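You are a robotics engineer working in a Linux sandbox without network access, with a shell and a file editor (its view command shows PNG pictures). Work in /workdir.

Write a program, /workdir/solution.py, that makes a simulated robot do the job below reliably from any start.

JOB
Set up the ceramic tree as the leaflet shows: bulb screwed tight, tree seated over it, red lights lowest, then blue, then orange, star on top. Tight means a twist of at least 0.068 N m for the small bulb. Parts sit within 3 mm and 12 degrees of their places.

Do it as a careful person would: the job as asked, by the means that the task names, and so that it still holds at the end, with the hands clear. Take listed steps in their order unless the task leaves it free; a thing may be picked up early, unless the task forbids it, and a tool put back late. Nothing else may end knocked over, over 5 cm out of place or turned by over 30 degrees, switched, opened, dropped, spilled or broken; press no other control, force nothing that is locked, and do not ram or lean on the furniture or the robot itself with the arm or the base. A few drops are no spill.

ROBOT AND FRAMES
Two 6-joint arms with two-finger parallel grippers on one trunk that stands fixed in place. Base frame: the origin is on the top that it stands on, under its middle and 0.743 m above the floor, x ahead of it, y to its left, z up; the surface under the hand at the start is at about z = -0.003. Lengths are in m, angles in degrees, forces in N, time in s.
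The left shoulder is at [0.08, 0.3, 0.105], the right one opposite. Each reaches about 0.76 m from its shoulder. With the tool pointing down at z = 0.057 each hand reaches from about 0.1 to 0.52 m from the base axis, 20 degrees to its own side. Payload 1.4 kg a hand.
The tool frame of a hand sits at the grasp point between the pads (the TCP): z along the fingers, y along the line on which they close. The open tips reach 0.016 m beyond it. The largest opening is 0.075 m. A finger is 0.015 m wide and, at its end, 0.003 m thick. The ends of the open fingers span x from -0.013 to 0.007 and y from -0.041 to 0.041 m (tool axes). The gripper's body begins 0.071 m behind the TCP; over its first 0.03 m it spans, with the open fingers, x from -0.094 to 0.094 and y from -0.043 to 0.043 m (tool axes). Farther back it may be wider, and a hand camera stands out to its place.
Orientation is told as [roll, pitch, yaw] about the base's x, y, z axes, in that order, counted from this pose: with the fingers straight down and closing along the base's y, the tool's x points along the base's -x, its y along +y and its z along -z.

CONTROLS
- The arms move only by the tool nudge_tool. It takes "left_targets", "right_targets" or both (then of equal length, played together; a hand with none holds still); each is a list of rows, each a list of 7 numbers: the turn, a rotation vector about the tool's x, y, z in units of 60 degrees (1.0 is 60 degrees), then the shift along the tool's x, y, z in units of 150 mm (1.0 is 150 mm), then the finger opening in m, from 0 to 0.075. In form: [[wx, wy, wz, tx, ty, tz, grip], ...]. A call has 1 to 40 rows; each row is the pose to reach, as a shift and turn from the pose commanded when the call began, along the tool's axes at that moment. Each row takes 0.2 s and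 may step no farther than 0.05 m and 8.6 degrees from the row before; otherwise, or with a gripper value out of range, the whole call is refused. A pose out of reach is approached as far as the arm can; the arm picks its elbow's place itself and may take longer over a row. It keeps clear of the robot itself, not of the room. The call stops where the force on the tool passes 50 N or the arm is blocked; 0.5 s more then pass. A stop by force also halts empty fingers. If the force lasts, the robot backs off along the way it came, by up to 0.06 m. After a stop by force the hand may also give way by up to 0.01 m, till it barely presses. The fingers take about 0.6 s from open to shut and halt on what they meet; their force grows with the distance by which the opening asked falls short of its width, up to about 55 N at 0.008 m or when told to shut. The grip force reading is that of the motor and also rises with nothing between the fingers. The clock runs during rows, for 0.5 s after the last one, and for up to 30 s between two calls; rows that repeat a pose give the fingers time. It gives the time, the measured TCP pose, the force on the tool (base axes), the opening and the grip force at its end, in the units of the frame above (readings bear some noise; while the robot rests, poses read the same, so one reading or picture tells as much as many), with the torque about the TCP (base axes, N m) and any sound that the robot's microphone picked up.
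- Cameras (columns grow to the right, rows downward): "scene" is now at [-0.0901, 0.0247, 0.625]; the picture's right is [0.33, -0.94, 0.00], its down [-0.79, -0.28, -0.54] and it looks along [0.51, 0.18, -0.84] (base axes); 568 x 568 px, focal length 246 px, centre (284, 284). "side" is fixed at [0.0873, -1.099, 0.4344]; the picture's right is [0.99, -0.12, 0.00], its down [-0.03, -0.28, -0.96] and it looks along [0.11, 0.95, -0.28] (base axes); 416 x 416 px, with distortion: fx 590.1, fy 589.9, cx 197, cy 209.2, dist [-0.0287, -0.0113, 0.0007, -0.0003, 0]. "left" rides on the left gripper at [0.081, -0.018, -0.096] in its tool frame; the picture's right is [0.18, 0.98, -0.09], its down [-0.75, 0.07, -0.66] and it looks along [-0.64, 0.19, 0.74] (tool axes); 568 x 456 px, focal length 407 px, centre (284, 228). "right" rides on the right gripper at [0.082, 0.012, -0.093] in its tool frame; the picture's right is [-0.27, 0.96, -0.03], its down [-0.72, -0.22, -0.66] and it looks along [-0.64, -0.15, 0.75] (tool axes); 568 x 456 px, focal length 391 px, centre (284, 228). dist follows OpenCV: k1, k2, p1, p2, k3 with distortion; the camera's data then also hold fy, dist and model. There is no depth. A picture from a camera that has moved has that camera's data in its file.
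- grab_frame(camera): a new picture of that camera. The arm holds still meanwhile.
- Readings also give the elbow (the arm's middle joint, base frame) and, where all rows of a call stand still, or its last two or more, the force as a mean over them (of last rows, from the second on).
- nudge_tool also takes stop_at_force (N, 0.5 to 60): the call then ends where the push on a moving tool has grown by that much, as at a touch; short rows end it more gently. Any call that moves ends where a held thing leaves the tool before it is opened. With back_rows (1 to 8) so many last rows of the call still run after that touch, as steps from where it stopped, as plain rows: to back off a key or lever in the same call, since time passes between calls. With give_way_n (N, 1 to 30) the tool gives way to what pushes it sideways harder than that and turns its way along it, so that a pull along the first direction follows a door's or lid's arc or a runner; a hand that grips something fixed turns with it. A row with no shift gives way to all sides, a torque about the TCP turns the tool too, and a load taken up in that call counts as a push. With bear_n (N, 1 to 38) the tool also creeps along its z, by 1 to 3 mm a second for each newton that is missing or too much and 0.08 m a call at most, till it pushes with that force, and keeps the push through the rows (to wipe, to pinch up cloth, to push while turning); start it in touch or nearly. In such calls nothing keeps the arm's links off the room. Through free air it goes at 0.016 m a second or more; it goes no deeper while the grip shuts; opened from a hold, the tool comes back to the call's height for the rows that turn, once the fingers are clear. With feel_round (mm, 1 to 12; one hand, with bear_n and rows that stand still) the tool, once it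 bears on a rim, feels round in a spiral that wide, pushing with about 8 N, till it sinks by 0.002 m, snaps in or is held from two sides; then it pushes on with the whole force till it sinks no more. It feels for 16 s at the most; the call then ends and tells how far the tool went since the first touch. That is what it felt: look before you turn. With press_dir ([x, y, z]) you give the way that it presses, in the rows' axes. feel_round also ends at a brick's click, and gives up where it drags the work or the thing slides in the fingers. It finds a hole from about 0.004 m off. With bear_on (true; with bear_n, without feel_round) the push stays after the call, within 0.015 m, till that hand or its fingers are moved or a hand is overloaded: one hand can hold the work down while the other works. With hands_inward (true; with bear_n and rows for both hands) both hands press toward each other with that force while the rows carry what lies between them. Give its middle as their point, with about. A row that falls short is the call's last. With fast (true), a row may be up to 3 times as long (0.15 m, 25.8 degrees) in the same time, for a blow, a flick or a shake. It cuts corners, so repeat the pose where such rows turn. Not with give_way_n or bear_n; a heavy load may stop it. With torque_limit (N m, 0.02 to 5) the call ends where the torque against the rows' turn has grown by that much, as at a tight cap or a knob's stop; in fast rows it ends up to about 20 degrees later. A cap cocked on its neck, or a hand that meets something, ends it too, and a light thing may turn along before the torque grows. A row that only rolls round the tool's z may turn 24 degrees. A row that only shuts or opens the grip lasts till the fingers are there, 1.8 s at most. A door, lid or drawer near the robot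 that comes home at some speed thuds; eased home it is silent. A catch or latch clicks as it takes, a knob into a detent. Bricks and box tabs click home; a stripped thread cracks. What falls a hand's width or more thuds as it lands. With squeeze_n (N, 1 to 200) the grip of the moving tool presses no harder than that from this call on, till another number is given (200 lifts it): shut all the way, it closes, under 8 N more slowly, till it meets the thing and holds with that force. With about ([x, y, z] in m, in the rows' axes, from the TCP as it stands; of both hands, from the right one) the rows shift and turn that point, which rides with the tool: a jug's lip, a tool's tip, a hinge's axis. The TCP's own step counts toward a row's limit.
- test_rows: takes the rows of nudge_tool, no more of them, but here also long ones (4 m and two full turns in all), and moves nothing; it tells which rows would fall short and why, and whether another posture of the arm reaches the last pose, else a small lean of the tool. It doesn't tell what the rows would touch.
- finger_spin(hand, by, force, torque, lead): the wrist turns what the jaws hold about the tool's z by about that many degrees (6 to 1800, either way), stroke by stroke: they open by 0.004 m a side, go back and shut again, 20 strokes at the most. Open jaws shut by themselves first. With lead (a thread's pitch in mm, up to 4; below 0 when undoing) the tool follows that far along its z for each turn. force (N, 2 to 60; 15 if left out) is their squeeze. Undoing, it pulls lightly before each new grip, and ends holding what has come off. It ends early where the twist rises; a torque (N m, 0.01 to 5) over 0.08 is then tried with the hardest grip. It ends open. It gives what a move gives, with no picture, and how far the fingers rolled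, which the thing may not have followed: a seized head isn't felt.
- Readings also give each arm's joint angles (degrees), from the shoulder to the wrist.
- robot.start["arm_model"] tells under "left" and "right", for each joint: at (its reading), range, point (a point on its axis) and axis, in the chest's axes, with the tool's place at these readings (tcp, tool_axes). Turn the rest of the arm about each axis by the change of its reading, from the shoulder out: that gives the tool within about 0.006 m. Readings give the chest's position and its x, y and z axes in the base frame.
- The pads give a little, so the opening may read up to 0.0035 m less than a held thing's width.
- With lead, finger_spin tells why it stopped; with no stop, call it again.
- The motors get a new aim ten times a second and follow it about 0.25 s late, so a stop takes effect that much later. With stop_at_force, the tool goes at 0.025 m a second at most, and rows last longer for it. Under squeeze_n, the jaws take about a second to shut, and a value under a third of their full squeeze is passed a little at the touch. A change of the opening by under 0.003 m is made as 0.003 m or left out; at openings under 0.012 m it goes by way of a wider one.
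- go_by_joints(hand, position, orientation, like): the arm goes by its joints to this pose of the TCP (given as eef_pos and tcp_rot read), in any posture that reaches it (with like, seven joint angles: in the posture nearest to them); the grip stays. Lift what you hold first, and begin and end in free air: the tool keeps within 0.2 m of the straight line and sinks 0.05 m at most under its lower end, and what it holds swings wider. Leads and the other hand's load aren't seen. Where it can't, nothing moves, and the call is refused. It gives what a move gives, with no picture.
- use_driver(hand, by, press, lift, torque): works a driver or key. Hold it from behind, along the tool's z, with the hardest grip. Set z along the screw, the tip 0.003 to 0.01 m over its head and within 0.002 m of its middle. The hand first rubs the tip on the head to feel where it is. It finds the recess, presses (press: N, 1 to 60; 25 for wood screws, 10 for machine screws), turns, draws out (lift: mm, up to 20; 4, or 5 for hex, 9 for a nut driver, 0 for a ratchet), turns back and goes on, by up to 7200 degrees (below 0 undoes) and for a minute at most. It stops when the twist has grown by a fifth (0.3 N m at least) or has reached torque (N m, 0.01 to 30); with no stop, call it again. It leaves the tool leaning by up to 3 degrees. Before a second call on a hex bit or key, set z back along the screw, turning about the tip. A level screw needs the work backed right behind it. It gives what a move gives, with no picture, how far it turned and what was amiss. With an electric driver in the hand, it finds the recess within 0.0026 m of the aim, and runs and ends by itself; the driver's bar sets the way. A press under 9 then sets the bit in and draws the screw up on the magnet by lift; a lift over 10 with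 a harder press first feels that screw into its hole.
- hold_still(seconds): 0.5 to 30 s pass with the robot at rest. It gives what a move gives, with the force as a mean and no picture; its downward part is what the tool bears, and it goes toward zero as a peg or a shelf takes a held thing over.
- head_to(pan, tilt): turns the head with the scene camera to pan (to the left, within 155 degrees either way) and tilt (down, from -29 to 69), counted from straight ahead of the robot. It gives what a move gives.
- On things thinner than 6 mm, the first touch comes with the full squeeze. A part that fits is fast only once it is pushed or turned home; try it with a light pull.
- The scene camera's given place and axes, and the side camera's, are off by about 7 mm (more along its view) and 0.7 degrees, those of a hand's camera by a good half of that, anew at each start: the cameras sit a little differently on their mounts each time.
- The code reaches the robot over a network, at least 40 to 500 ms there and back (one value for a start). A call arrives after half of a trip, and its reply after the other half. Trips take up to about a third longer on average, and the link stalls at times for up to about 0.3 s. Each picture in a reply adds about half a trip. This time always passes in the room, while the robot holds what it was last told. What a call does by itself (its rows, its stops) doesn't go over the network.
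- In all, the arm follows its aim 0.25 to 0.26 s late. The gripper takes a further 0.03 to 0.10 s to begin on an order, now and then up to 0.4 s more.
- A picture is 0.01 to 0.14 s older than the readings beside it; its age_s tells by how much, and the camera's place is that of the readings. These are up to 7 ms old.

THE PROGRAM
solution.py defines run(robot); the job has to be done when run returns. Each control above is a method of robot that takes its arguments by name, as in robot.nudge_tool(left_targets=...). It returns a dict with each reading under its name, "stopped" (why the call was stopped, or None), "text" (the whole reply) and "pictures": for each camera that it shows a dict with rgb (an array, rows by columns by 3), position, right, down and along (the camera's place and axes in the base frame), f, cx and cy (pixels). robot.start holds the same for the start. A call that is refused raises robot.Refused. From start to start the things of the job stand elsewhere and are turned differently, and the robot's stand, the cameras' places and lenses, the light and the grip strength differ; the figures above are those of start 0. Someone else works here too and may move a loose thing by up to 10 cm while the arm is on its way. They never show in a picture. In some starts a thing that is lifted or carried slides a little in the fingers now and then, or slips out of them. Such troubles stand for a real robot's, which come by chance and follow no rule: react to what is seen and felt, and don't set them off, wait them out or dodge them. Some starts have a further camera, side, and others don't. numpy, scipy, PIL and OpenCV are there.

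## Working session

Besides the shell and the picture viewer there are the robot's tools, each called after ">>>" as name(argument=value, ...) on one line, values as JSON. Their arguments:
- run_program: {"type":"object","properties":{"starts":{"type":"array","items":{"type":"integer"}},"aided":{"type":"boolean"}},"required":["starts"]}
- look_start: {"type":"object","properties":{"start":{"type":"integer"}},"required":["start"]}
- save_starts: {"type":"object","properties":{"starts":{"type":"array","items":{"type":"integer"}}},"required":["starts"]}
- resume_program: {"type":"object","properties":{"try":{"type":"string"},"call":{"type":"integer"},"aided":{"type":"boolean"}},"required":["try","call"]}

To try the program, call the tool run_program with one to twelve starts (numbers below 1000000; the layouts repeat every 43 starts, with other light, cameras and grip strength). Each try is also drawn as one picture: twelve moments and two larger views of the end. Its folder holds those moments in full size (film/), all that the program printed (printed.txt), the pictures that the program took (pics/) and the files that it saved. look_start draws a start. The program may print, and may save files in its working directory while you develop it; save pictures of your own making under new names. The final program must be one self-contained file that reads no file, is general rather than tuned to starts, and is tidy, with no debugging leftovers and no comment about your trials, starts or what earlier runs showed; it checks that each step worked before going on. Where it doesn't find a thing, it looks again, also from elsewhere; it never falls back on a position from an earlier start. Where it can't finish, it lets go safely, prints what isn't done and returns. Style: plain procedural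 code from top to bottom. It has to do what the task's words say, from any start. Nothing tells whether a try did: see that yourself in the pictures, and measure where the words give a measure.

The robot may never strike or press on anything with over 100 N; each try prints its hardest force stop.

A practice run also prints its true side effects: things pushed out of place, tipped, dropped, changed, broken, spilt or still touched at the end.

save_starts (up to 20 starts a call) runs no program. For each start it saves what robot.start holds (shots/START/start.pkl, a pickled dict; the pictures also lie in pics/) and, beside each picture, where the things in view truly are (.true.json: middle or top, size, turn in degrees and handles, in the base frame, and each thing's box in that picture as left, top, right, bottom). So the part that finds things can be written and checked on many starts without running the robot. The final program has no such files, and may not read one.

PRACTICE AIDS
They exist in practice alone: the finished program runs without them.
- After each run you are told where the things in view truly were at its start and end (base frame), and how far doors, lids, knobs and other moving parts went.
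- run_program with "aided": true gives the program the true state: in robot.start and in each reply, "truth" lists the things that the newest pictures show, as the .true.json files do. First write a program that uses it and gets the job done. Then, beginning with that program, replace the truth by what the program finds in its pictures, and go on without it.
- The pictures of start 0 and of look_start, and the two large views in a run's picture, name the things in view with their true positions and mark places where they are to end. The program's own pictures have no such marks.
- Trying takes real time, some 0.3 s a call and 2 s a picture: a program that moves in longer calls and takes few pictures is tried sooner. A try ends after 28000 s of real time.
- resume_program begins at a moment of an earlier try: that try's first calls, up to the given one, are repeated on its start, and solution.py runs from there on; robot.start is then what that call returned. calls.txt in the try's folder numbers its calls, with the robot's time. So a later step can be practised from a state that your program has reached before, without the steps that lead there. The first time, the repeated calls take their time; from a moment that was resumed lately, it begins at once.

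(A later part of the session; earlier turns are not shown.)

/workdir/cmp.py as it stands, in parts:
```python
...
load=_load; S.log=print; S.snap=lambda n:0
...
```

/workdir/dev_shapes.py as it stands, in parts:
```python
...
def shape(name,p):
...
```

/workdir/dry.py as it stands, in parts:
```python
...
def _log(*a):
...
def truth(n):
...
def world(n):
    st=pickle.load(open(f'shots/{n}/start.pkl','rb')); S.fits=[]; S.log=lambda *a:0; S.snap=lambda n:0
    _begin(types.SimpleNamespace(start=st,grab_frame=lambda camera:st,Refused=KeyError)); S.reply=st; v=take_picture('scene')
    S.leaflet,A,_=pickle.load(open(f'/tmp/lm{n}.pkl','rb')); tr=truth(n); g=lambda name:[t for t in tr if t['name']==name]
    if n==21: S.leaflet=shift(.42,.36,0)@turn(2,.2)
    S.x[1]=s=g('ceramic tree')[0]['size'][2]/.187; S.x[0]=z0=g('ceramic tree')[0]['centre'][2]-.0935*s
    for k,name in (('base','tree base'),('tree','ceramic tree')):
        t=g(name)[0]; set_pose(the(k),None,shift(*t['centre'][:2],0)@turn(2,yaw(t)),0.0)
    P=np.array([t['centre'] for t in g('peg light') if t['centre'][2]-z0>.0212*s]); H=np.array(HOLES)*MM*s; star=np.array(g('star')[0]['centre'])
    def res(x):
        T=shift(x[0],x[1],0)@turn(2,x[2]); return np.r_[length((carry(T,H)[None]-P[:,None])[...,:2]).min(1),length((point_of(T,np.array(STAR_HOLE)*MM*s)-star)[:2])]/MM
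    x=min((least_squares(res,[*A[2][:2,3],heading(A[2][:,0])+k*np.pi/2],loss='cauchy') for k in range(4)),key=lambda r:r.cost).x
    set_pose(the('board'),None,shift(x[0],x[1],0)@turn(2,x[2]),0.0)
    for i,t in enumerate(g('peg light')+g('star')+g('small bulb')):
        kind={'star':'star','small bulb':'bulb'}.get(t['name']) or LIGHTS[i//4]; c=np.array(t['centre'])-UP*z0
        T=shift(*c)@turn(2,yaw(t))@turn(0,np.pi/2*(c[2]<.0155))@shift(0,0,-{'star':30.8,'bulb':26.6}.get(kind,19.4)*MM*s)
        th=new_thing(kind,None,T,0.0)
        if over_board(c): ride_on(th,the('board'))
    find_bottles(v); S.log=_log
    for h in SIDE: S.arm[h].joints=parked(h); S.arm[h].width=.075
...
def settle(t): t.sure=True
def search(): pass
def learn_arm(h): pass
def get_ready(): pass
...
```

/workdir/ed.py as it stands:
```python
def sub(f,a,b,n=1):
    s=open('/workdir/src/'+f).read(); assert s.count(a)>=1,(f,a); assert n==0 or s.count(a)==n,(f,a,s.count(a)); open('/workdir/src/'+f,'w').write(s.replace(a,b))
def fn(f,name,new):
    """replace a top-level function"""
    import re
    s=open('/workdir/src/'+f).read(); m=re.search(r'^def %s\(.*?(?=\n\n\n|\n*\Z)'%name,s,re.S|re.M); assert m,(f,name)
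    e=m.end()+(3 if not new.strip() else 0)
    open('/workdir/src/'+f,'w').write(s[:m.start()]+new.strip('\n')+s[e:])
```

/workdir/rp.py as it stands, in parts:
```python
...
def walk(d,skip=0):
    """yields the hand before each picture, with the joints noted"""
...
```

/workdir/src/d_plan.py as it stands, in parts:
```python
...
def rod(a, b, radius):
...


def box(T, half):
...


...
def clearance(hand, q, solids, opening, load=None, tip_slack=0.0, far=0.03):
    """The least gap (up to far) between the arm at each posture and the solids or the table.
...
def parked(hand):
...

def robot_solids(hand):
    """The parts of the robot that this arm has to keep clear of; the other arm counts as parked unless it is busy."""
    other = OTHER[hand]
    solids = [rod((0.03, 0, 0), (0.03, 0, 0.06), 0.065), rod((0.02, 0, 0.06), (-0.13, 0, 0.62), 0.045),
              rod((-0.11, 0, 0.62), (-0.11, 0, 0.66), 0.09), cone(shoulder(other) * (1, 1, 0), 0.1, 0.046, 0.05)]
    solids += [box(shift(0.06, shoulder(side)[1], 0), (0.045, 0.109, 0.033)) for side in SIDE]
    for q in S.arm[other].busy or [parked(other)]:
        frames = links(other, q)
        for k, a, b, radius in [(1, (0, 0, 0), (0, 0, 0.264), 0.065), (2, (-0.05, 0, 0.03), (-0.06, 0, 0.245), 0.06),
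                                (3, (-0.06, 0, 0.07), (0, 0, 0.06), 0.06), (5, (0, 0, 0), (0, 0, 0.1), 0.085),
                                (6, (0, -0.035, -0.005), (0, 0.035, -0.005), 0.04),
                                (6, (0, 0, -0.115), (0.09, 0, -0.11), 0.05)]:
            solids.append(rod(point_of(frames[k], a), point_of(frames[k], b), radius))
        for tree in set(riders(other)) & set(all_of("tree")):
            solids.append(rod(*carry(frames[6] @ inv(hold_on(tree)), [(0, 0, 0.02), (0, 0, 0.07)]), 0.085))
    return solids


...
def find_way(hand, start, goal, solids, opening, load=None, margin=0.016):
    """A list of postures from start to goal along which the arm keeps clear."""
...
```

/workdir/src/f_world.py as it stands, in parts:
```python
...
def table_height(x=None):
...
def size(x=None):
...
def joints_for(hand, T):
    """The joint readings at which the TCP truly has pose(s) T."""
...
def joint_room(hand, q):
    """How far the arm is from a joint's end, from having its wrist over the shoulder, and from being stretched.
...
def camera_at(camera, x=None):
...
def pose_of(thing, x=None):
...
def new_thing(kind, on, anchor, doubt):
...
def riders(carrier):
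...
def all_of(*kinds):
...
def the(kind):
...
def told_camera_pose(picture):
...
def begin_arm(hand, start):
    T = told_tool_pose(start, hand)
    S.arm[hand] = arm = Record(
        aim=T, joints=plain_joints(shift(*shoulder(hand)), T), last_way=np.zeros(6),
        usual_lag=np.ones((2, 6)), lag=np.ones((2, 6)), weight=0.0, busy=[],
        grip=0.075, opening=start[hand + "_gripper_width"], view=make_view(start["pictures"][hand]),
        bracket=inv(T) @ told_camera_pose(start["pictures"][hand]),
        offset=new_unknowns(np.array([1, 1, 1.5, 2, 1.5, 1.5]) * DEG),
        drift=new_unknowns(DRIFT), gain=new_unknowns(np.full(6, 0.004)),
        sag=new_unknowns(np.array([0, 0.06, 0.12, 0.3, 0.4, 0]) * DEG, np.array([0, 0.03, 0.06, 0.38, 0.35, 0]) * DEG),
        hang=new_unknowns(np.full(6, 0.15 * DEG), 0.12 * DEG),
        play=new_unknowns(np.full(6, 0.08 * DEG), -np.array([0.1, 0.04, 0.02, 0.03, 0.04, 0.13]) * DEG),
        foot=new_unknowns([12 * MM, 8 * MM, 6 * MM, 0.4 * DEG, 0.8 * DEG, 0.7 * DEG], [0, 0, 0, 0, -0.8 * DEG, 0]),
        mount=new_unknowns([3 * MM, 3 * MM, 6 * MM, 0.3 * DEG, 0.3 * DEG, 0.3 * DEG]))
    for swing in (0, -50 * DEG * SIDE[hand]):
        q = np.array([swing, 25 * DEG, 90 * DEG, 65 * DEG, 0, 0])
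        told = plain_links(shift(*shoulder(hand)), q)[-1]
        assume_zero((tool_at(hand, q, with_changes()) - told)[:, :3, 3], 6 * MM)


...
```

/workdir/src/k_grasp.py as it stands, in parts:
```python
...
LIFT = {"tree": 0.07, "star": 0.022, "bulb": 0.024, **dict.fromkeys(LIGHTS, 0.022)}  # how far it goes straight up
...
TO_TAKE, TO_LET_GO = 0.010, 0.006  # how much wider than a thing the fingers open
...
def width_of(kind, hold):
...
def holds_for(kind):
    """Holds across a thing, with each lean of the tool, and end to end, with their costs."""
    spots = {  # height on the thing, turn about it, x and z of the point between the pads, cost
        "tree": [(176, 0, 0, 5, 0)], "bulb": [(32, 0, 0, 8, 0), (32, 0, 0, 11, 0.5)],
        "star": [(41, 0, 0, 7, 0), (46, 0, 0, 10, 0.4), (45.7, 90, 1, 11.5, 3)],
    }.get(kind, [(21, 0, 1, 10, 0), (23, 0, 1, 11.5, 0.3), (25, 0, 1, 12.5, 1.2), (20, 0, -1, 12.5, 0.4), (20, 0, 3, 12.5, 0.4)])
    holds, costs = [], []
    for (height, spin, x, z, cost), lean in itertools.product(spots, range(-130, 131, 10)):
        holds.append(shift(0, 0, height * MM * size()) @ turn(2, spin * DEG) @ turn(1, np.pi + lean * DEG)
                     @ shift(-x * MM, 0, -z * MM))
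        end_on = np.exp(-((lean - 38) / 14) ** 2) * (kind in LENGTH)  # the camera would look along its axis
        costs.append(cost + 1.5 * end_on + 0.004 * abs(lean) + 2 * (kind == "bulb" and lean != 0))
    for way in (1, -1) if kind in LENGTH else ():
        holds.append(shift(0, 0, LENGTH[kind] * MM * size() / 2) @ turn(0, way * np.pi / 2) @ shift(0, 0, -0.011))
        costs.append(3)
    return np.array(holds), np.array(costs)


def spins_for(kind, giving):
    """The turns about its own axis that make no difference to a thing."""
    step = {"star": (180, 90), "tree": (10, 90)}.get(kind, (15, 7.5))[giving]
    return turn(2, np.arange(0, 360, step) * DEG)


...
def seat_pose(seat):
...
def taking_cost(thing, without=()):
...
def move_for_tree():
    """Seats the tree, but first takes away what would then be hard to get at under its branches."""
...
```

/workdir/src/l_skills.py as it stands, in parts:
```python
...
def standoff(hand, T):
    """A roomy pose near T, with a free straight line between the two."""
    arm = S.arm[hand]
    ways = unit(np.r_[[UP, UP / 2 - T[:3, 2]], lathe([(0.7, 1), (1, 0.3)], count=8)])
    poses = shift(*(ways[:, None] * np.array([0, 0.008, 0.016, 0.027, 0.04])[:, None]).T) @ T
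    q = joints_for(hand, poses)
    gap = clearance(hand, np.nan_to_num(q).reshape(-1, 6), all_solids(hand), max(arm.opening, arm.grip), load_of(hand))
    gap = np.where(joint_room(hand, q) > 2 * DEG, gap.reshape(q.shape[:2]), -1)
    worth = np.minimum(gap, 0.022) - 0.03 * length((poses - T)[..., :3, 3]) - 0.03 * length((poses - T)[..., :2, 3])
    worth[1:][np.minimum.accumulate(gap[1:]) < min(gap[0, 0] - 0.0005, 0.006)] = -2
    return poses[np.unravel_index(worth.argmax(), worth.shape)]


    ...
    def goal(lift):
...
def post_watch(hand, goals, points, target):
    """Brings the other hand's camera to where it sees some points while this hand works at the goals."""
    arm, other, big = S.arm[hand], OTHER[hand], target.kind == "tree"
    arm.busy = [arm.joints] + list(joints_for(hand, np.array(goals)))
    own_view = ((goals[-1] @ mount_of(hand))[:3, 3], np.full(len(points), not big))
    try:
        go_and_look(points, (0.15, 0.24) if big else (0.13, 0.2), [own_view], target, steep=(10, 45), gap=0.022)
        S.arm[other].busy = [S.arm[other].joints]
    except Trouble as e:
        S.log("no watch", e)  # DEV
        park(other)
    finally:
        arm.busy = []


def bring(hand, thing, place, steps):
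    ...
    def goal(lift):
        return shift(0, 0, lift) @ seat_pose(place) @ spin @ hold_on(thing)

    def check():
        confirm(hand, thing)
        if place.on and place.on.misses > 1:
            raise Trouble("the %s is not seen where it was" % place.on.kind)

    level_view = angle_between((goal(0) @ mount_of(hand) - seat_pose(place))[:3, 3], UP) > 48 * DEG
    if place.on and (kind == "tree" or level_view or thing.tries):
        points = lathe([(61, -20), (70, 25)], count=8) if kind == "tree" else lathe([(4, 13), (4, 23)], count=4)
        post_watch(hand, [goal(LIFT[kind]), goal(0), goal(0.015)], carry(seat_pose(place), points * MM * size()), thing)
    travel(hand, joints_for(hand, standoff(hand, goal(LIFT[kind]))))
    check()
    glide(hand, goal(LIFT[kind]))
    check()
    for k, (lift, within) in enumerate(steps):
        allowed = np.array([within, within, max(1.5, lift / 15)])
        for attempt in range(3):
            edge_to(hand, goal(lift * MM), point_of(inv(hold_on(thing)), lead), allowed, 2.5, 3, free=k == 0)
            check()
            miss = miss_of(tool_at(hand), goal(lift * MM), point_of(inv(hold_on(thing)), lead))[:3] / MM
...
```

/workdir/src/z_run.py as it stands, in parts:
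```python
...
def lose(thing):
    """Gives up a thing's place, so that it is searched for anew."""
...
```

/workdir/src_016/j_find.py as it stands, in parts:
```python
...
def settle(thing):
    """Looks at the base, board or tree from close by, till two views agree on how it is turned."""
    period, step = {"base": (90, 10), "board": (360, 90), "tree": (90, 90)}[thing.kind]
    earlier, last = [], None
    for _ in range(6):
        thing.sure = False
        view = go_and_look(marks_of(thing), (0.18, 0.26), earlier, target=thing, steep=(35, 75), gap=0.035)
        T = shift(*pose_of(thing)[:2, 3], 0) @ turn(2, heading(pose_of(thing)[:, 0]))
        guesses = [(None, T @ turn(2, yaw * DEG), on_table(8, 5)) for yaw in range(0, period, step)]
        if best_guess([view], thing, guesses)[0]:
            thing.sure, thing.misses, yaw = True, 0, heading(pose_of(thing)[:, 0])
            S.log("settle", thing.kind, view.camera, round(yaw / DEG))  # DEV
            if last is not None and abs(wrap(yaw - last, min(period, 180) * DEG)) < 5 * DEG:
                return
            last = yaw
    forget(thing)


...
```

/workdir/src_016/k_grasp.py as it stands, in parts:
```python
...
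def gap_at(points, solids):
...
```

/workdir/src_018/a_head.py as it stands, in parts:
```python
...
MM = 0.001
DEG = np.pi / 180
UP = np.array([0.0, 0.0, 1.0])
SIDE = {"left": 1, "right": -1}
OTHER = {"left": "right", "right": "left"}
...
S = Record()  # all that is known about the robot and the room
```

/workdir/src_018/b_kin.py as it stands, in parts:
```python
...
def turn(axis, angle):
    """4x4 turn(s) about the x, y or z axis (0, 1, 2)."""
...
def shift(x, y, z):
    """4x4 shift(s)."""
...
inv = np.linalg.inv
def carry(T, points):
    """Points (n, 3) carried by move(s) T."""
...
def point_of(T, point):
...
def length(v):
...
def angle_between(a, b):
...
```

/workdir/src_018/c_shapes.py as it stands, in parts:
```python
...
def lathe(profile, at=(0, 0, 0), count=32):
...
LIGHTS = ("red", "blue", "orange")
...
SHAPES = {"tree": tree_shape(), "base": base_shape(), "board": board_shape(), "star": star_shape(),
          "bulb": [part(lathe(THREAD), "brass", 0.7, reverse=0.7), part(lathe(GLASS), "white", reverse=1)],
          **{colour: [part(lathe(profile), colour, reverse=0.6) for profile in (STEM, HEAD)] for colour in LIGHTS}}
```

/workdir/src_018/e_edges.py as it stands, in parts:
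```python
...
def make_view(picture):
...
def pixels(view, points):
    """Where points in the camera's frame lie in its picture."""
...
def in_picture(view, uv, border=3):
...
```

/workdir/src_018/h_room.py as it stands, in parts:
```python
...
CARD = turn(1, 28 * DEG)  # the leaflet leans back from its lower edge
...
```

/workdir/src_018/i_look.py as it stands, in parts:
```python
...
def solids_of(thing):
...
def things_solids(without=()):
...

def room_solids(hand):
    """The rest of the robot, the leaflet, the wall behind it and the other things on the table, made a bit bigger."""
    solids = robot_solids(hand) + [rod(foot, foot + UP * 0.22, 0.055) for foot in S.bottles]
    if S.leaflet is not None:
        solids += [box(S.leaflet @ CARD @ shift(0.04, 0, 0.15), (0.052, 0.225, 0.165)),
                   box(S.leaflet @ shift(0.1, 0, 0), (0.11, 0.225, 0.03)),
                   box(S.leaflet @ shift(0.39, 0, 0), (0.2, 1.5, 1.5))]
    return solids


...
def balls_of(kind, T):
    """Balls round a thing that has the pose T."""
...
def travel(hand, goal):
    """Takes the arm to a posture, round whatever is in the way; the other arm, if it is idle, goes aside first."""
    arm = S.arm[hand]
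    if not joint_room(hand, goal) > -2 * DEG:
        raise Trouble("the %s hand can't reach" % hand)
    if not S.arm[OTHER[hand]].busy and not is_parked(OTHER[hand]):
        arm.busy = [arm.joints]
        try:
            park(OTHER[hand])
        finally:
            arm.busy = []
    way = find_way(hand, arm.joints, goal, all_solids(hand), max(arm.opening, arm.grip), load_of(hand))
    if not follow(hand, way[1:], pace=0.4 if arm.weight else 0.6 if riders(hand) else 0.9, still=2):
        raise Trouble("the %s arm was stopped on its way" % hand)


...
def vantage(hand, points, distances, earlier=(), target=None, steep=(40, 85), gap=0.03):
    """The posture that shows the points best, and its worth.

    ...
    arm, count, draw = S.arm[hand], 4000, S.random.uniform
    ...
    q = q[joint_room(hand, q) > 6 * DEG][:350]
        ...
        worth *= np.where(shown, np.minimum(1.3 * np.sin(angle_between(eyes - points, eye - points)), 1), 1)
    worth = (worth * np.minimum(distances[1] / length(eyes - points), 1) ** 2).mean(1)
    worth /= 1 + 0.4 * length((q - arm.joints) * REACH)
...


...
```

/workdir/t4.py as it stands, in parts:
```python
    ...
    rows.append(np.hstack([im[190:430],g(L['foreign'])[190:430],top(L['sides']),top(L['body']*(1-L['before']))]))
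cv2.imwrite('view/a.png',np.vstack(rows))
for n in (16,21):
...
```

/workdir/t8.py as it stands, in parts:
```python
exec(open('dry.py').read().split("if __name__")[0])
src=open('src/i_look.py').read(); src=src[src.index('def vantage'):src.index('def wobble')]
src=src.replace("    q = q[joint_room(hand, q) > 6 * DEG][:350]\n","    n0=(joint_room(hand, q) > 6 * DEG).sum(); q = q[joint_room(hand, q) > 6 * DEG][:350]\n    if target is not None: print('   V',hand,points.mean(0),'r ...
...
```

```bash
cd /workdir && grep -n "all_solids\|room_solids\|robot_solids" src/*.py | cut -c1-150 | head -20; cat > e1.py <<'E'
from ed import *
sub('d_plan.py','''def robot_solids(hand):
    """The parts of the robot that this arm has to keep clear of; the other arm counts as parked unless it is busy."""''','''def robot_solids(hand, postures):
    """The parts of the robot that this arm has to keep clear of, with the other arm in these postures."""''')
sub('d_plan.py','    for q in S.arm[other].busy or [parked(other)]:','    for q in postures:')
fn('i_look.py','room_solids','''
def room_solids(hand, postures=()):
    """The rest of the robot, the leaflet, the wall behind it and the other things on the table, made a bit bigger.

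    Unless its postures are given, the other arm counts as parked if it isn't busy."""
    solids = robot_solids(hand, postures or S.arm[OTHER[hand]].busy or [parked(OTHER[hand])])
    solids += [rod(foot, foot + UP * 0.22, 0.055) for foot in S.bottles]
    if S.leaflet is not None:
        solids += [box(S.leaflet @ CARD @ shift(0.04, 0, 0.15), (0.052, 0.225, 0.165)),
                   box(S.leaflet @ shift(0.1, 0, 0), (0.11, 0.225, 0.03)),
                   box(S.leaflet @ shift(0.39, 0, 0), (0.2, 1.5, 1.5))]
    return solids
''')
fn('i_look.py','all_solids','''
def all_solids(hand, postures=()):
    return room_solids(hand, postures) + things_solids(riders(hand))
''')
sub('i_look.py','''    way = find_way(hand, arm.joints, goal, all_solids(hand), max(''','''    solids = all_solids(hand, [S.arm[OTHER[hand]].joints])
    way = find_way(hand, arm.joints, goal, solids, max(''')
sub('i_look.py','[:350]','[:600]')
sub('i_look.py','np.minimum(distances[1] / length(eyes - points), 1)','np.minimum(1.4 * distances[0] / length(eyes - points), 1)')
sub('l_skills.py','(0.15, 0.24) if big else (0.13, 0.2), [own_view], target, steep=(10, 45), gap=0.022)','(0.16, 0.38), [own_view], target, steep=(10, 50), gap=0.018)')
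sub('l_skills.py','''    level_view = angle''','''    travel(hand, joints_for(hand, standoff(hand, goal(LIFT[kind]))))
    level_view = angle''')
sub('l_skills.py''' * size()), thing)
    travel(hand, joints_for(hand, standoff(hand, goal(LIFT[kind]))))
''',''' * size()), thing)
''')
E
python e1.py; export OMP_NUM_THREADS=1 OPENBLAS_NUM_THREADS=1; (python dry.py 0 4 12 13 1 2 > /tmp/a.txt &  python dry.py 28 3 5 6 7 8 > /tmp/b.txt; wait); cat /tmp/a.txt /tmp/b.txt
```

```text
src/d_plan.py:116:def robot_solids(hand):
src/i_look.py:26:def room_solids(hand):
src/i_look.py:28:    solids = robot_solids(hand) + [rod(foot, foot + UP * 0.22, 0.055) for foot in S.bottles]
src/i_look.py:36:def all_solids(hand, without=()):
src/i_look.py:37:    return room_solids(hand) + things_solids(list(without) + riders(hand))
src/i_look.py:67:    way = find_way(hand, arm.joints, goal, all_solids(hand), max(arm.opening, arm.grip), load_of(hand))
src/i_look.py:129:        q = q[clearance(hand, q, all_solids(hand), arm.opening, load_of(hand), far=gap) >= gap]
src/k_grasp.py:50:    for level, solids in [(0, things), (2, things), (1, things), (1, room_solids(hand))]:
src/k_grasp.py:90:    solids = things_solids([thing]) + room_solids("left") + room_solids("right")
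src/l_skills.py:22:    gap = clearance(hand, np.nan_to_num(q).reshape(-1, 6), all_solids(hand), max(arm.opening, arm.grip), load_of(hand))
0 cpu 88 things 17 moves buL0 blL-1 trR1 reL1 reL1 reR2 reR-4 reR1 blR1 blR-4 blR1 blL-7 blL1 blR-9 blR-6 blL2 orL1 orL1 orR1 orL1 stL0 | nowatch 4 | The tree is set up.
4 cpu 44 things 17 moves buR0 trL0 reL1 reL1 reL1 reR2 blR1 blL1 blR1 blL1 orL1 orR1 orL1 orL1 stL0 | nowatch 3 | The tree is set up.
12 cpu 73 things 16 moves buR19 trL0 reL1 reL1 reR1 reR-5 reR2 reR1 reR1 reR2 reR1 reR1 reR2 reR0 reR0 reR3 reR2 reR2 blL1 blL1 blL1 blR1 blL1 orL1 orR1 orL1 | nowatch 13 | Mishap: no free way for the right arm ; Mishap: no free way for the right arm ; Mishap: no free way for the right arm ; Mishap: no free way for the right arm ; Mishap: no free way for the right arm ; Mishap: no free way for the right arm ; Mishap: no free way for the right arm ; Mishap: no free way for the right arm ; Mishap: no free way for the right arm ; Mishap: no free way for the right arm ; Mishap: no free way for the right arm ; Mishap: no free way for the right arm ; Not done: 1 x orange not in place, 1 x star not in place
13 cpu 3 things 16 moves  | nowatch 0 | Mishap: no way was found to take the bulb to its place ; Not done: 1 x bulb not in place, 1 x tree not in place, 4 x red not in place, 4 x blue not in place, 4 x orange not in place, 1 x star not in place, bulb not tight
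1 cpu 3 things 16 moves  | nowatch 0 | Mishap: no way was found to take the bulb to its place ; Not done: 1 x bulb not in place, 1 x tree not in place, 4 x red not in place, 4 x blue not in place, 4 x orange not in place, 1 x star not in place, bulb not tight
2 cpu 1 things 17 moves buR0 trL0 | nowatch 0 | Mishap: the tree can't be put there as it is held ; Traceback (most recent call last):
  File "/workdir/dry.py", line 56, in <module>
    try: run(types.SimpleNamespace(Refused=KeyError))
         ~~~^^^^^^^^^^^^^^^^^^^^^^^^^^^^^^^^^^^^^^^^^
  File "/workdir/src/z_run.py", line 200, in run
    if mishaps == 7 or not do_next():
                           ~~~~~~~^^
  File "/workdir/src/z_run.py", line 151, in do_next
    take_stock()
    ~~~~~~~~~~^^
  File "/workdir/src/z_run.py", line 121, in take_stock
    find_landmarks()
    ~~~~~~~~~~~~~~^^
  File "/workdir/src/j_find.py", line 225, in find_landmarks
    scan_table(pan)
    ~~~~~~~~~~^^^^^
  File "/workdir/src/j_find.py", line 211, in scan_table
    note(S.robot.head_to(pan=pan, tilt=55))
         ^^^^^^^^^^^^^^^
AttributeError: 'types.SimpleNamespace' object has no attribute 'head_to'

28 cpu 67 things 17 moves buR4 reL-1 orR-1 trR2 reL1 reL1 reL1 reR-5 reR2 blL1 blR1 blR1 blR3 orR1 orR1 orL1 orL-6 orL2 stL0 | nowatch 6 | The tree is set up.
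3 cpu 50 things 17 moves buL0 trL0 reR1 reL1 reR3 reR-6 reL3 blL1 blL1 blR1 blR2 orR1 orL1 orL1 orL2 stL0 | nowatch 3 | The tree is set up.
5 cpu 54 things 17 moves buL0 blL-0 trL1 reL0 reR1 reL1 reR-6 reR3 blL1 blL1 blR1 blL1 orL1 orR1 orL1 orR1 stL0 | nowatch 3 | The tree is set up.
6 cpu 39 things 17 moves buL0 trL1 reL1 reR1 reL1 reL2 blL1 blL1 blL1 blL1 orR1 orL1 orL1 orL3 stR0 | nowatch 4 | The tree is set up.
7 cpu 38 things 14 moves buL0 trL0 reL1 reL1 reL1 reR3 blL1 blL0 blL1 blL1 blR1 orL3 | nowatch 2 | Mishap: no free way for the left arm ; Not done: 3 x orange not in place, 1 x star not in place
8 cpu 44 things 17 moves buR-24 buR2 trL1 reL1 reL1 reR1 reL3 blL1 blL1 blL1 blL2 orR1 orL1 orL1 orL1 orL3 stL1 | nowatch 6 | Mishap: no free way for the left arm ; The tree is set up.  File "/workdir/e1.py", line 30
    sub('l_skills.py''' * size()), thing)
                                        ^
SyntaxError: unmatched ')'
```

```bash
cd /workdir && sed -i "s/^sub('l_skills.py''' \* size()), thing)/sub('l_skills.py',''' * size()), thing)/" e1.py && python e1.py && grep -n "level_view" -B1 -A4 src/l_skills.py | head -20; cat > t8.py <<'E'
exec(open('dry.py').read().split("if __name__")[0])
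for n in (13,1,8,12):
    world(n); t=the('bulb'); kind='bulb'
    print(n,[x for x in truth(n) if 'bulb' in x['name']][0]['size'],'tilt',angle_between(pose_of(t)[:3,2],UP)/DEG,'foot',pose_of(t)[:3,3]/MM,'in board',carry(inv(pose_of(the('board')))@pose_of(t),[(0,0,0),(0,0,.053)]).ravel()/MM/size(),'take',taking_cost(t),taking_cost(t,all_of(*LIGHTS)),taking_cost(t,all_of('board')))
world(2); t=the('tree'); m=move_for_tree(); print(m.cost,m.hand,pose_of(the('base'))[:3,3])
T=seat_pose(m.to)@spins_for('tree',True)@m.hold
for l in (0,.07): q=joints_for(m.hand,shift(0,0,l)@T); print(q/DEG,joint_room(m.hand,q)/DEG)
E
python t8.py
```

```text
164-    travel(hand, joints_for(hand, standoff(hand, goal(LIFT[kind]))))
165:    level_view = angle_between((goal(0) @ mount_of(hand) - seat_pose(place))[:3, 3], UP) > 48 * DEG
166:    if place.on and (kind == "tree" or level_view or thing.tries):
167-        points = lathe([(61, -20), (70, 25)], count=8) if kind == "tree" else lathe([(4, 13), (4, 23)], count=4)
168-        post_watch(hand, [goal(LIFT[kind]), goal(0), goal(0.015)], carry(seat_pose(place), points * MM * size()), thing)
169-    check()
170-    glide(hand, goal(LIFT[kind]))
13 [0.022, 0.022, 0.053] tilt 90.0 foot [379.76 -87.32   3.  ] in board [-43.8   89.33  10.27 -86.16 123.55  10.27] take inf inf 2.434931249266448
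1 [0.021, 0.021, 0.052] tilt 90.0 foot [304.34  74.27   2.  ] in board [-122.08   17.21   10.97  -80.6   -19.47   10.97] take inf inf 2.32
8 [0.022, 0.022, 0.054] tilt 90.0 foot [385.41  29.19   1.  ] in board [-106.77  126.18    9.05  -57.21  106.6     9.05] take 18.948399978991908 18.948399978991908 2.4158695124197735
12 [0.022, 0.022, 0.054] tilt 90.0 foot [440.57  33.01   3.  ] in board [-118.53  112.61   11.06  -83.22   72.71   11.06] take 18.110266295017478 18.110266295017478 2.320381567117316
0.3814247745966495 left [ 0.29  0.01 -0.  ]
[[ -76.57  -10.89  137.61    3.8   -57.86  143.22]
 [    nan     nan     nan     nan     nan     nan]
 [    nan     nan     nan     nan     nan     nan]
 [ -23.26    0.29  124.13   27.     67.71 -120.58]] [-25.22 -57.3  -57.3   -2.58]
[[ -76.37  -15.22  124.43   21.1   -57.71  143.46]
 [    nan     nan     nan     nan     nan     nan]
 [    nan     nan     nan     nan     nan     nan]
 [ -23.19   -3.02  110.96   43.61   67.74 -120.42]] [-25.46 -57.3  -57.3   -2.42]
```

```bash
cd /workdir && cat > e1.py <<'E'
from ed import *
sub('k_grasp.py','''        "tree": [(176, 0, 0, 5, 0)], "bulb":''','''        "tree": [(176, spin, 0, 5, 0) for spin in range(0, 90, 10)], "bulb":''')
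sub('k_grasp.py','"tree": (10, 90)}','"tree": (90, 90)}')
s=open('/workdir/dry.py').read()
s=s.replace("        th=new_thing(kind,None,T,0.0)\n","""        if kind=='bulb' and c[2]<.0155:
            C=[shift(*c)@turn(2,a*DEG)@shift(*-c)@T for a in sorted(range(-180,180,5),key=abs)]
            T=max(C,key=lambda T:min(.001,(gap_at(balls_of('bulb',T)[:,:3]+UP*z0,things_solids())-balls_of('bulb',T)[:,3]).min()))
        th=new_thing(kind,None,T,0.0)
""").replace("def search(): pass","def search(): pass\ndef lose(t): t.misses=0; _log('lose',t.kind)")
open('/workdir/dry.py','w').write(s)
E
python e1.py; export OMP_NUM_THREADS=1 OPENBLAS_NUM_THREADS=1; (python dry.py 0 12 13 1 2 9 10 > /tmp/a.txt &  python dry.py 28 8 11 14 15 16 17 > /tmp/b.txt; wait); cat /tmp/a.txt /tmp/b.txt
```

```text
0 cpu 91 things 17 moves buL0 blL-1 trR1 reL1 reL1 reR2 reR-4 reR1 blR1 blR-4 blR1 blR-6 blL1 blR-10 blR-9 blR-5 blL2 orL1 orL1 orR1 orL1 stL0 | nowatch 2 | The tree is set up.
12 cpu 42 things 16 moves buL-10 buL2 trL0 reL1 reL1 reR1 reR-5 reR2 blL1 blL1 blL1 blR1 orL1 orR1 orL1 | nowatch 1 | Not done: 1 x orange not in place, 1 x star not in place
13 cpu 20 things 17 moves  | nowatch 0 | Mishap: no way was found to take the bulb to its place ; Mishap: no way was found to take the bulb to its place ; Mishap: no way was found to take the bulb to its place ; Mishap: no way was found to take the bulb to its place ; Mishap: no way was found to take the bulb to its place ; Mishap: no way was found to take the bulb to its place ; Mishap: no way was found to take the bulb to its place ; Not done: 1 x bulb not in place, 1 x tree not in place, 4 x red not in place, 4 x blue not in place, 4 x orange not in place, 1 x star not in place, bulb not tight
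1 cpu 56 things 17 moves buL-24 buL3 trL0 reL1 reR1 reR3 reL3 blL1 blL1 blR1 blL2 orL1 orR1 orL1 orL5 stL0 | nowatch 1 | The tree is set up.
2 cpu 40 things 17 moves buR0 trL0 reR1 reR1 reL1 reL1 blR1 blL1 blR2 blR2 orR1 orL1 orR1 orL1 stR0 | nowatch 0 | The tree is set up.
9 cpu 117 things 17 moves buL0 trL0 reL1 reR1 reR1 reR-24 reL17 blL1 blL0 blL1 blR1 orR1 orL1 orL1 orR3 | nowatch 0 | Mishap: no free way for the left arm ; Mishap: no way was found to take the orange to its place ; Mishap: no way was found to take the orange to its place ; Mishap: no way was found to take the orange to its place ; Mishap: no way was found to take the orange to its place ; Mishap: no way was found to take the orange to its place ; Mishap: no way was found to take the orange to its place ; Mishap: no way was found to take the orange to its place ; Not done: 1 x orange not in place, 1 x star not in place
10 cpu 51 things 17 moves buL0 trL0 reL1 reL1 reR2 reL-7 reL2 blL1 blL1 blL1 blL1 orL1 orR1 orL2 orR-6 orR2 stL0 | nowatch 0 | The tree is set up.
28 cpu 71 things 17 moves buR4 reL-1 orR-1 trR2 reL1 reL1 reR-5 reL2 reL-8 reL3 blL1 blR1 blR1 blR3 orR1 orL1 orR2 orL-5 orL3 stL0 | nowatch 3 | The tree is set up.
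8 cpu 40 things 17 moves buR-24 buR2 trL0 reL1 reL1 reR1 reL3 blL1 blL1 blL1 blL2 blL1 orR1 orL1 orL1 orL3 stL1 | nowatch 3 | Mishap: no free way for the left arm ; The tree is set up.
11 cpu 34 things 16 moves buL0 trL0 reL1 reL1 reR1 reL1 blL1 blL2 blL2 blL3 blL2 orL1 orL1 orR2 | nowatch 1 | Mishap: no free way for the left arm ; Not done: 1 x orange not in place, 1 x star not in place
14 cpu 70 things 17 moves buL0 trL0 reL0 reL1 reL1 reR-9 reR-4 reR2 reR1 reR1 blL1 blL1 blR2 blL5 orL1 orL1 orR2 orR3 stL0 | nowatch 1 | Mishap: no free way for the right arm ; Mishap: no free way for the right arm ; Mishap: no free way for the right arm ; The tree is set up.
15 cpu 56 things 17 moves buL-8 buL3 trL1 reL1 reL1 reL1 stR-0 reL2 blL1 blL1 blL1 blL1 orL1 orL1 orL1 orL1 stL3 | nowatch 0 | The tree is set up.
16 cpu 40 things 17 moves buL0 trL0 reL1 reL1 reR1 reL1 blL0 blL1 blL1 blL1 orL1 orL1 orR1 orL1 stL0 | nowatch 1 | The tree is set up.
17 cpu 67 things 17 moves buL0 trL0 reL1 reR1 reL1 reL2 blL1 blL1 blL1 blL-5 blL-4 blL-4 blL2 orL1 orL1 orL1 orR1 stL0 | nowatch 0 | Mishap: no free way for the left arm ; Mishap: no free way for the left arm ; The tree is set up.
```

```bash
cd /workdir && cat > t8.py <<'E'
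exec(open('dry.py').read().split("if __name__")[0])
ims=[]
for n in (13,1,8,9,12,15):
    world(n); st=S.reply; row=[]
    best=None
    for cam in ('scene','right','left'):
        p=st['pictures'][cam]; v=make_view(p); C=told_camera_pose(p)
        if cam!='scene': continue
        c=pixels(v,point_of(inv(C),pose_of(the('board'))[:3,3])); k=4; M=np.float32([[k,0,320-k*c[0]],[0,k,300-k*c[1]]])
        im=cv2.warpAffine(np.ascontiguousarray((255*(v.rgb[...,::-1]/255)**.75).astype(np.uint8)),M,(640,600),flags=cv2.INTER_CUBIC)
        for t in S.things[2:]:
            for pt in SHAPES[t.kind][:2]:
                cv2.polylines(im,[cv2.convexHull((pixels(v,carry(inv(C)@pose_of(t),pt.corners*size()))*k+M[:,2]).astype(np.int32))],True,(0,255,255))
        cv2.putText(im,str(n),(5,25),0,0.9,(0,255,255),2); ims.append(im)
cv2.imwrite('view/a.png',np.vstack([np.hstack(ims[:3]),np.hstack(ims[3:])]))
E
python t8.py
```

```text
(no output)
```

View /workdir/view/a.png

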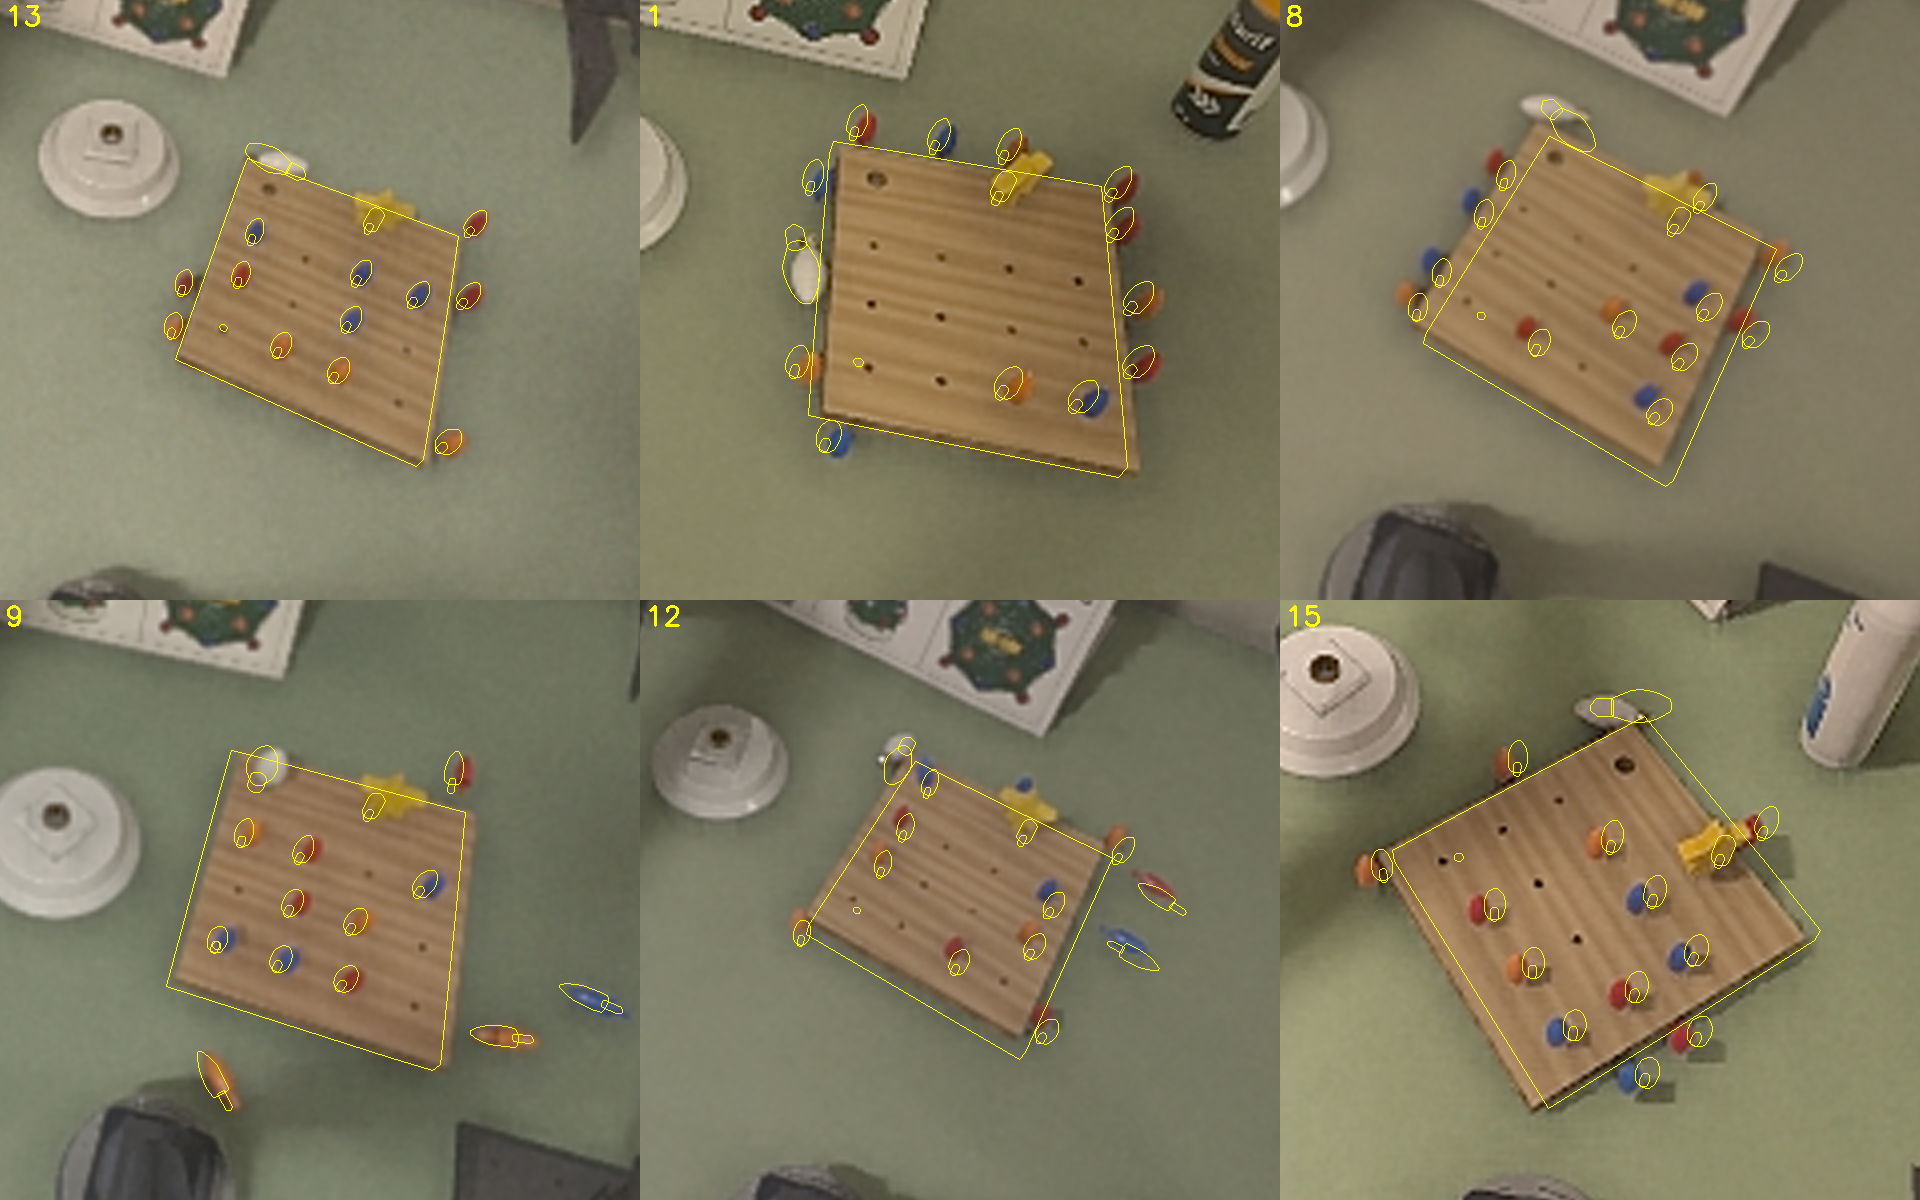

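```bash
cd /workdir && grep -h "bulb" runs/016_start13/log.txt | head -8 | cut -c1-150; cat > t8.py <<'E'
exec(open('dry.py').read().split("if __name__")[0])
def why(t,sel=None,top=5):
    kind=t.kind; holds,hc=holds_for(kind); sp=spins_for(kind,False); rows=[]
    for h in SIDE:
        for i in (range(len(holds)) if sel is None else sel):
            op=width_of(kind,holds[i])+TO_TAKE; tools=pose_of(t)@sp@holds[i]
            q=joints_for(h,shift(0,0,np.array([0,.5,1])*LIFT[kind])[:,None]@tools); ok=np.flatnonzero(joint_room(h,q).min(0)>2.5*DEG)
            if not len(ok): continue
            g={'self/table':clearance(h,q[0,ok],[],op,tip_slack=.007)/MM}
            g.update({x.kind+str(x.number):clearance(h,q[0,ok],solids_of(x),op,tip_slack=.007)/MM for x in S.things if x is not t})
            g.update({'room%d'%k:clearance(h,q[1,ok],[s],op,tip_slack=.007)/MM for k,s in enumerate(room_solids(h))})
            G=np.min(list(g.values()),0)
            for k in range(len(ok)): rows.append((round(float(G[k]),1),h,i,'spin %d'%(ok[k]*360/len(sp)),'tilt %d'%(angle_between(tools[ok[k],:3,2],-UP)/DEG),{n:round(float(v[k]),1) for n,v in g.items() if v[k]<6 and (n=='self/table' or v[k]<g['self/table'][k]-.01)}))
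    for r in sorted(rows,key=lambda r:-r[0])[:top]: print('  ',*r)
if __name__=='__main__':
  for n in (13,1,8): world(n); print(n); why(the('bulb'),[-1,-2]); why(the('bulb'),range(54),3)
  world(9); t=min(all_of('orange'),key=lambda t:pose_of(t)[0,3]); print(9,pose_of(t)[:3,3]); why(t)
E
python t8.py
```

```text
54 117s p20 found bulb 34 [True, False, True] 30
54 117s p20 move bulb 34 right None cost 9.12 lean -180
67 142s p24 take bulb 34 miss [-0.6,-1.0,-0.6,-0.5,0.6,-0.5]
78 159s p28   bring bulb 8 [-0.2,-0.9,-1.2] slip [2.4,0.0,-1.3,-0.7,-3.1,0.1] [-0.5,-0.6,1.0] 
80 161s p29   bring bulb 1.5 [-0.2,0.4,-1.2] slip [2.5,-0.1,-1.3,-1.0,-3.4,0.1] [0.0,0.5,0.7] 
85 167s p31 put bulb [3.0,-6.4,-2.7,-14.3,-4.6,2.7]
85 167s p31 move bulb 34 left ('bulb', 0) cost 2.19 lean 40
102 194s p35 take bulb 34 miss [1.2,-0.4,-2.0,0.3,-0.7,-0.1]
13
   -1.6 right -2 spin 0 tilt 0 {'board2': -1.6}
   -2.0 left -2 spin 345 tilt 15 {'board2': -2.0}
   -2.0 right -2 spin 345 tilt 15 {'board2': -2.0}
   -3.6 left -2 spin 330 tilt 30 {'board2': -3.6, 'red4': -3.0}
   -3.6 right -2 spin 330 tilt 30 {'board2': -3.6, 'red3': -0.8}
   -4.9 right 29 spin 300 tilt 35 {'self/table': -4.9}
   -5.4 right 28 spin 300 tilt 41 {'self/table': -5.4}
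   -5.7 right 27 spin 300 tilt 48 {'self/table': -5.7}
1
   -1.2 left -1 spin 210 tilt 30 {'board2': -1.2}
   -1.3 left -1 spin 225 tilt 45 {'self/table': -1.3}
   -1.3 right -2 spin 0 tilt 0 {'board2': -1.3}
   -1.6 right -2 spin 345 tilt 15 {'board2': -1.6}
   -2.5 left -1 spin 195 tilt 15 {'board2': -2.5}
   -3.0 left 31 spin 300 tilt 30 {'self/table': -3.0}
   -3.0 left 49 spin 120 tilt 30 {'self/table': -3.0}
   -3.2 left 32 spin 300 tilt 31 {'self/table': -3.2}
8
   -0.4 left -1 spin 195 tilt 15 {'board2': -0.4}
   -0.4 right -1 spin 195 tilt 15 {'board2': -0.4}
   -1.9 left -1 spin 210 tilt 30 {'board2': -1.9}
   -1.9 right -1 spin 210 tilt 30 {'board2': -1.9}
   -1.9 right -2 spin 0 tilt 0 {'board2': -1.9}
   -1.2 right 49 spin 75 tilt 15 {'self/table': -0.7, 'board2': -1.2}
   -1.5 right 48 spin 75 tilt 17 {'self/table': -1.5}
   -1.6 left 51 spin 90 tilt 20 {'board2': -1.6, 'room13': 5.7}
9 [ 0.07 -0.05 -0.  ]
   -13.7 left 72 spin 120 tilt 48 {'self/table': -6.1, 'base0': -13.4, 'room0': -13.7}
   -13.8 right 57 spin 315 tilt 45 {'self/table': -7.1, 'blue7': -12.9, 'room0': -13.8}
   -14.0 left 73 spin 120 tilt 41 {'self/table': -5.7, 'room0': -14.0}
   -14.2 right 55 spin 315 tilt 52 {'self/table': -7.9, 'room0': -14.2}
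   -14.3 left 74 spin 120 tilt 35 {'self/table': -5.2, 'room0': -14.3}
```

```bash
cd /workdir && cat > t9.py <<'E'
from rp import *
cand=[]
for d in ('018_start46','018_start28','018_start0'):
    sn=sorted(glob.glob(f'runs/{d}/snap*')); load(sn[1])
    for a in S.arm.values(): a.weight=0
    for k,cam in walk(d):
        if cam=='scene': continue
        C=camera_at(cam); p=point_of(inv(C),(0.03,0,.04)); v=S.arm[cam].view
        if p[2]>.1 and p[2]<.45 and in_picture(v,pixels(v,p),60): cand.append((d,k,cam,C,S.robot.L[S.robot.i][2]['pictures'][cam],table_height()))
print(len(cand)); sel=[]
for c in sorted(cand,key=lambda c:c[3][2,3]):
    if all(length(c[3][:3,3]-s[3][:3,3])>.12 for s in sel): sel.append(c)
pickle.dump(sel,open('/tmp/trunk.pkl','wb')); print([(s[0],s[1],s[3][:3,3]) for s in sel])
E
python t9.py; cat > t10.py <<'E'
from rp import *
sel=pickle.load(open('/tmp/trunk.pkl','rb'))[:5]; ims=[]
st=pickle.load(open('shots/0/start.pkl','rb')); p=st['pictures']['side']; sel.append(('side',0,'side',told_camera_pose(p),p,-.003))
for d,k,cam,C,p,z0 in sel:
    v=make_view(p); im=np.ascontiguousarray((255*(v.rgb[...,::-1]/255)**.55).astype(np.uint8))
    for (x,r,z),col in eval(sys.argv[1]):
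        cv2.polylines(im,[pixels(v,carry(inv(C),lathe([(r,z+z0)],(x,0,0)))).astype(np.int32)],True,col)
    o=np.zeros((456,568,3),np.uint8); o[:im.shape[0],:im.shape[1]]=im; ims.append(o)
while len(ims)<6: ims.append(ims[0]*0)
cv2.imwrite('view/a.png',np.vstack([np.hstack(ims[:3]),np.hstack(ims[3:])]))
E
python t10.py "[((.0,.06,0),(0,255,255)),((.0,.045,.06),(0,0,255)),((.03,.065,0),(255,0,0))]"
```

```text
34
[('018_start0', 370, array([0.33, 0.01, 0.13])), ('018_start46', 40, array([0.2 , 0.25, 0.16])), ('018_start46', 19, array([ 0.27, -0.31,  0.17])), ('018_start28', 22, array([ 0.45, -0.22,  0.17])), ('018_start46', 30, array([-0.  ,  0.2 ,  0.18])), ('018_start46', 188, array([-0.06, -0.22,  0.18])), ('018_start46', 187, array([0.15, 0.13, 0.22])), ('018_start46', 93, array([0.35, 0.22, 0.23])), ('018_start46', 45, array([ 0.15, -0.24,  0.23])), ('018_start46', 189, array([ 0.32, -0.23,  0.24]))]
```

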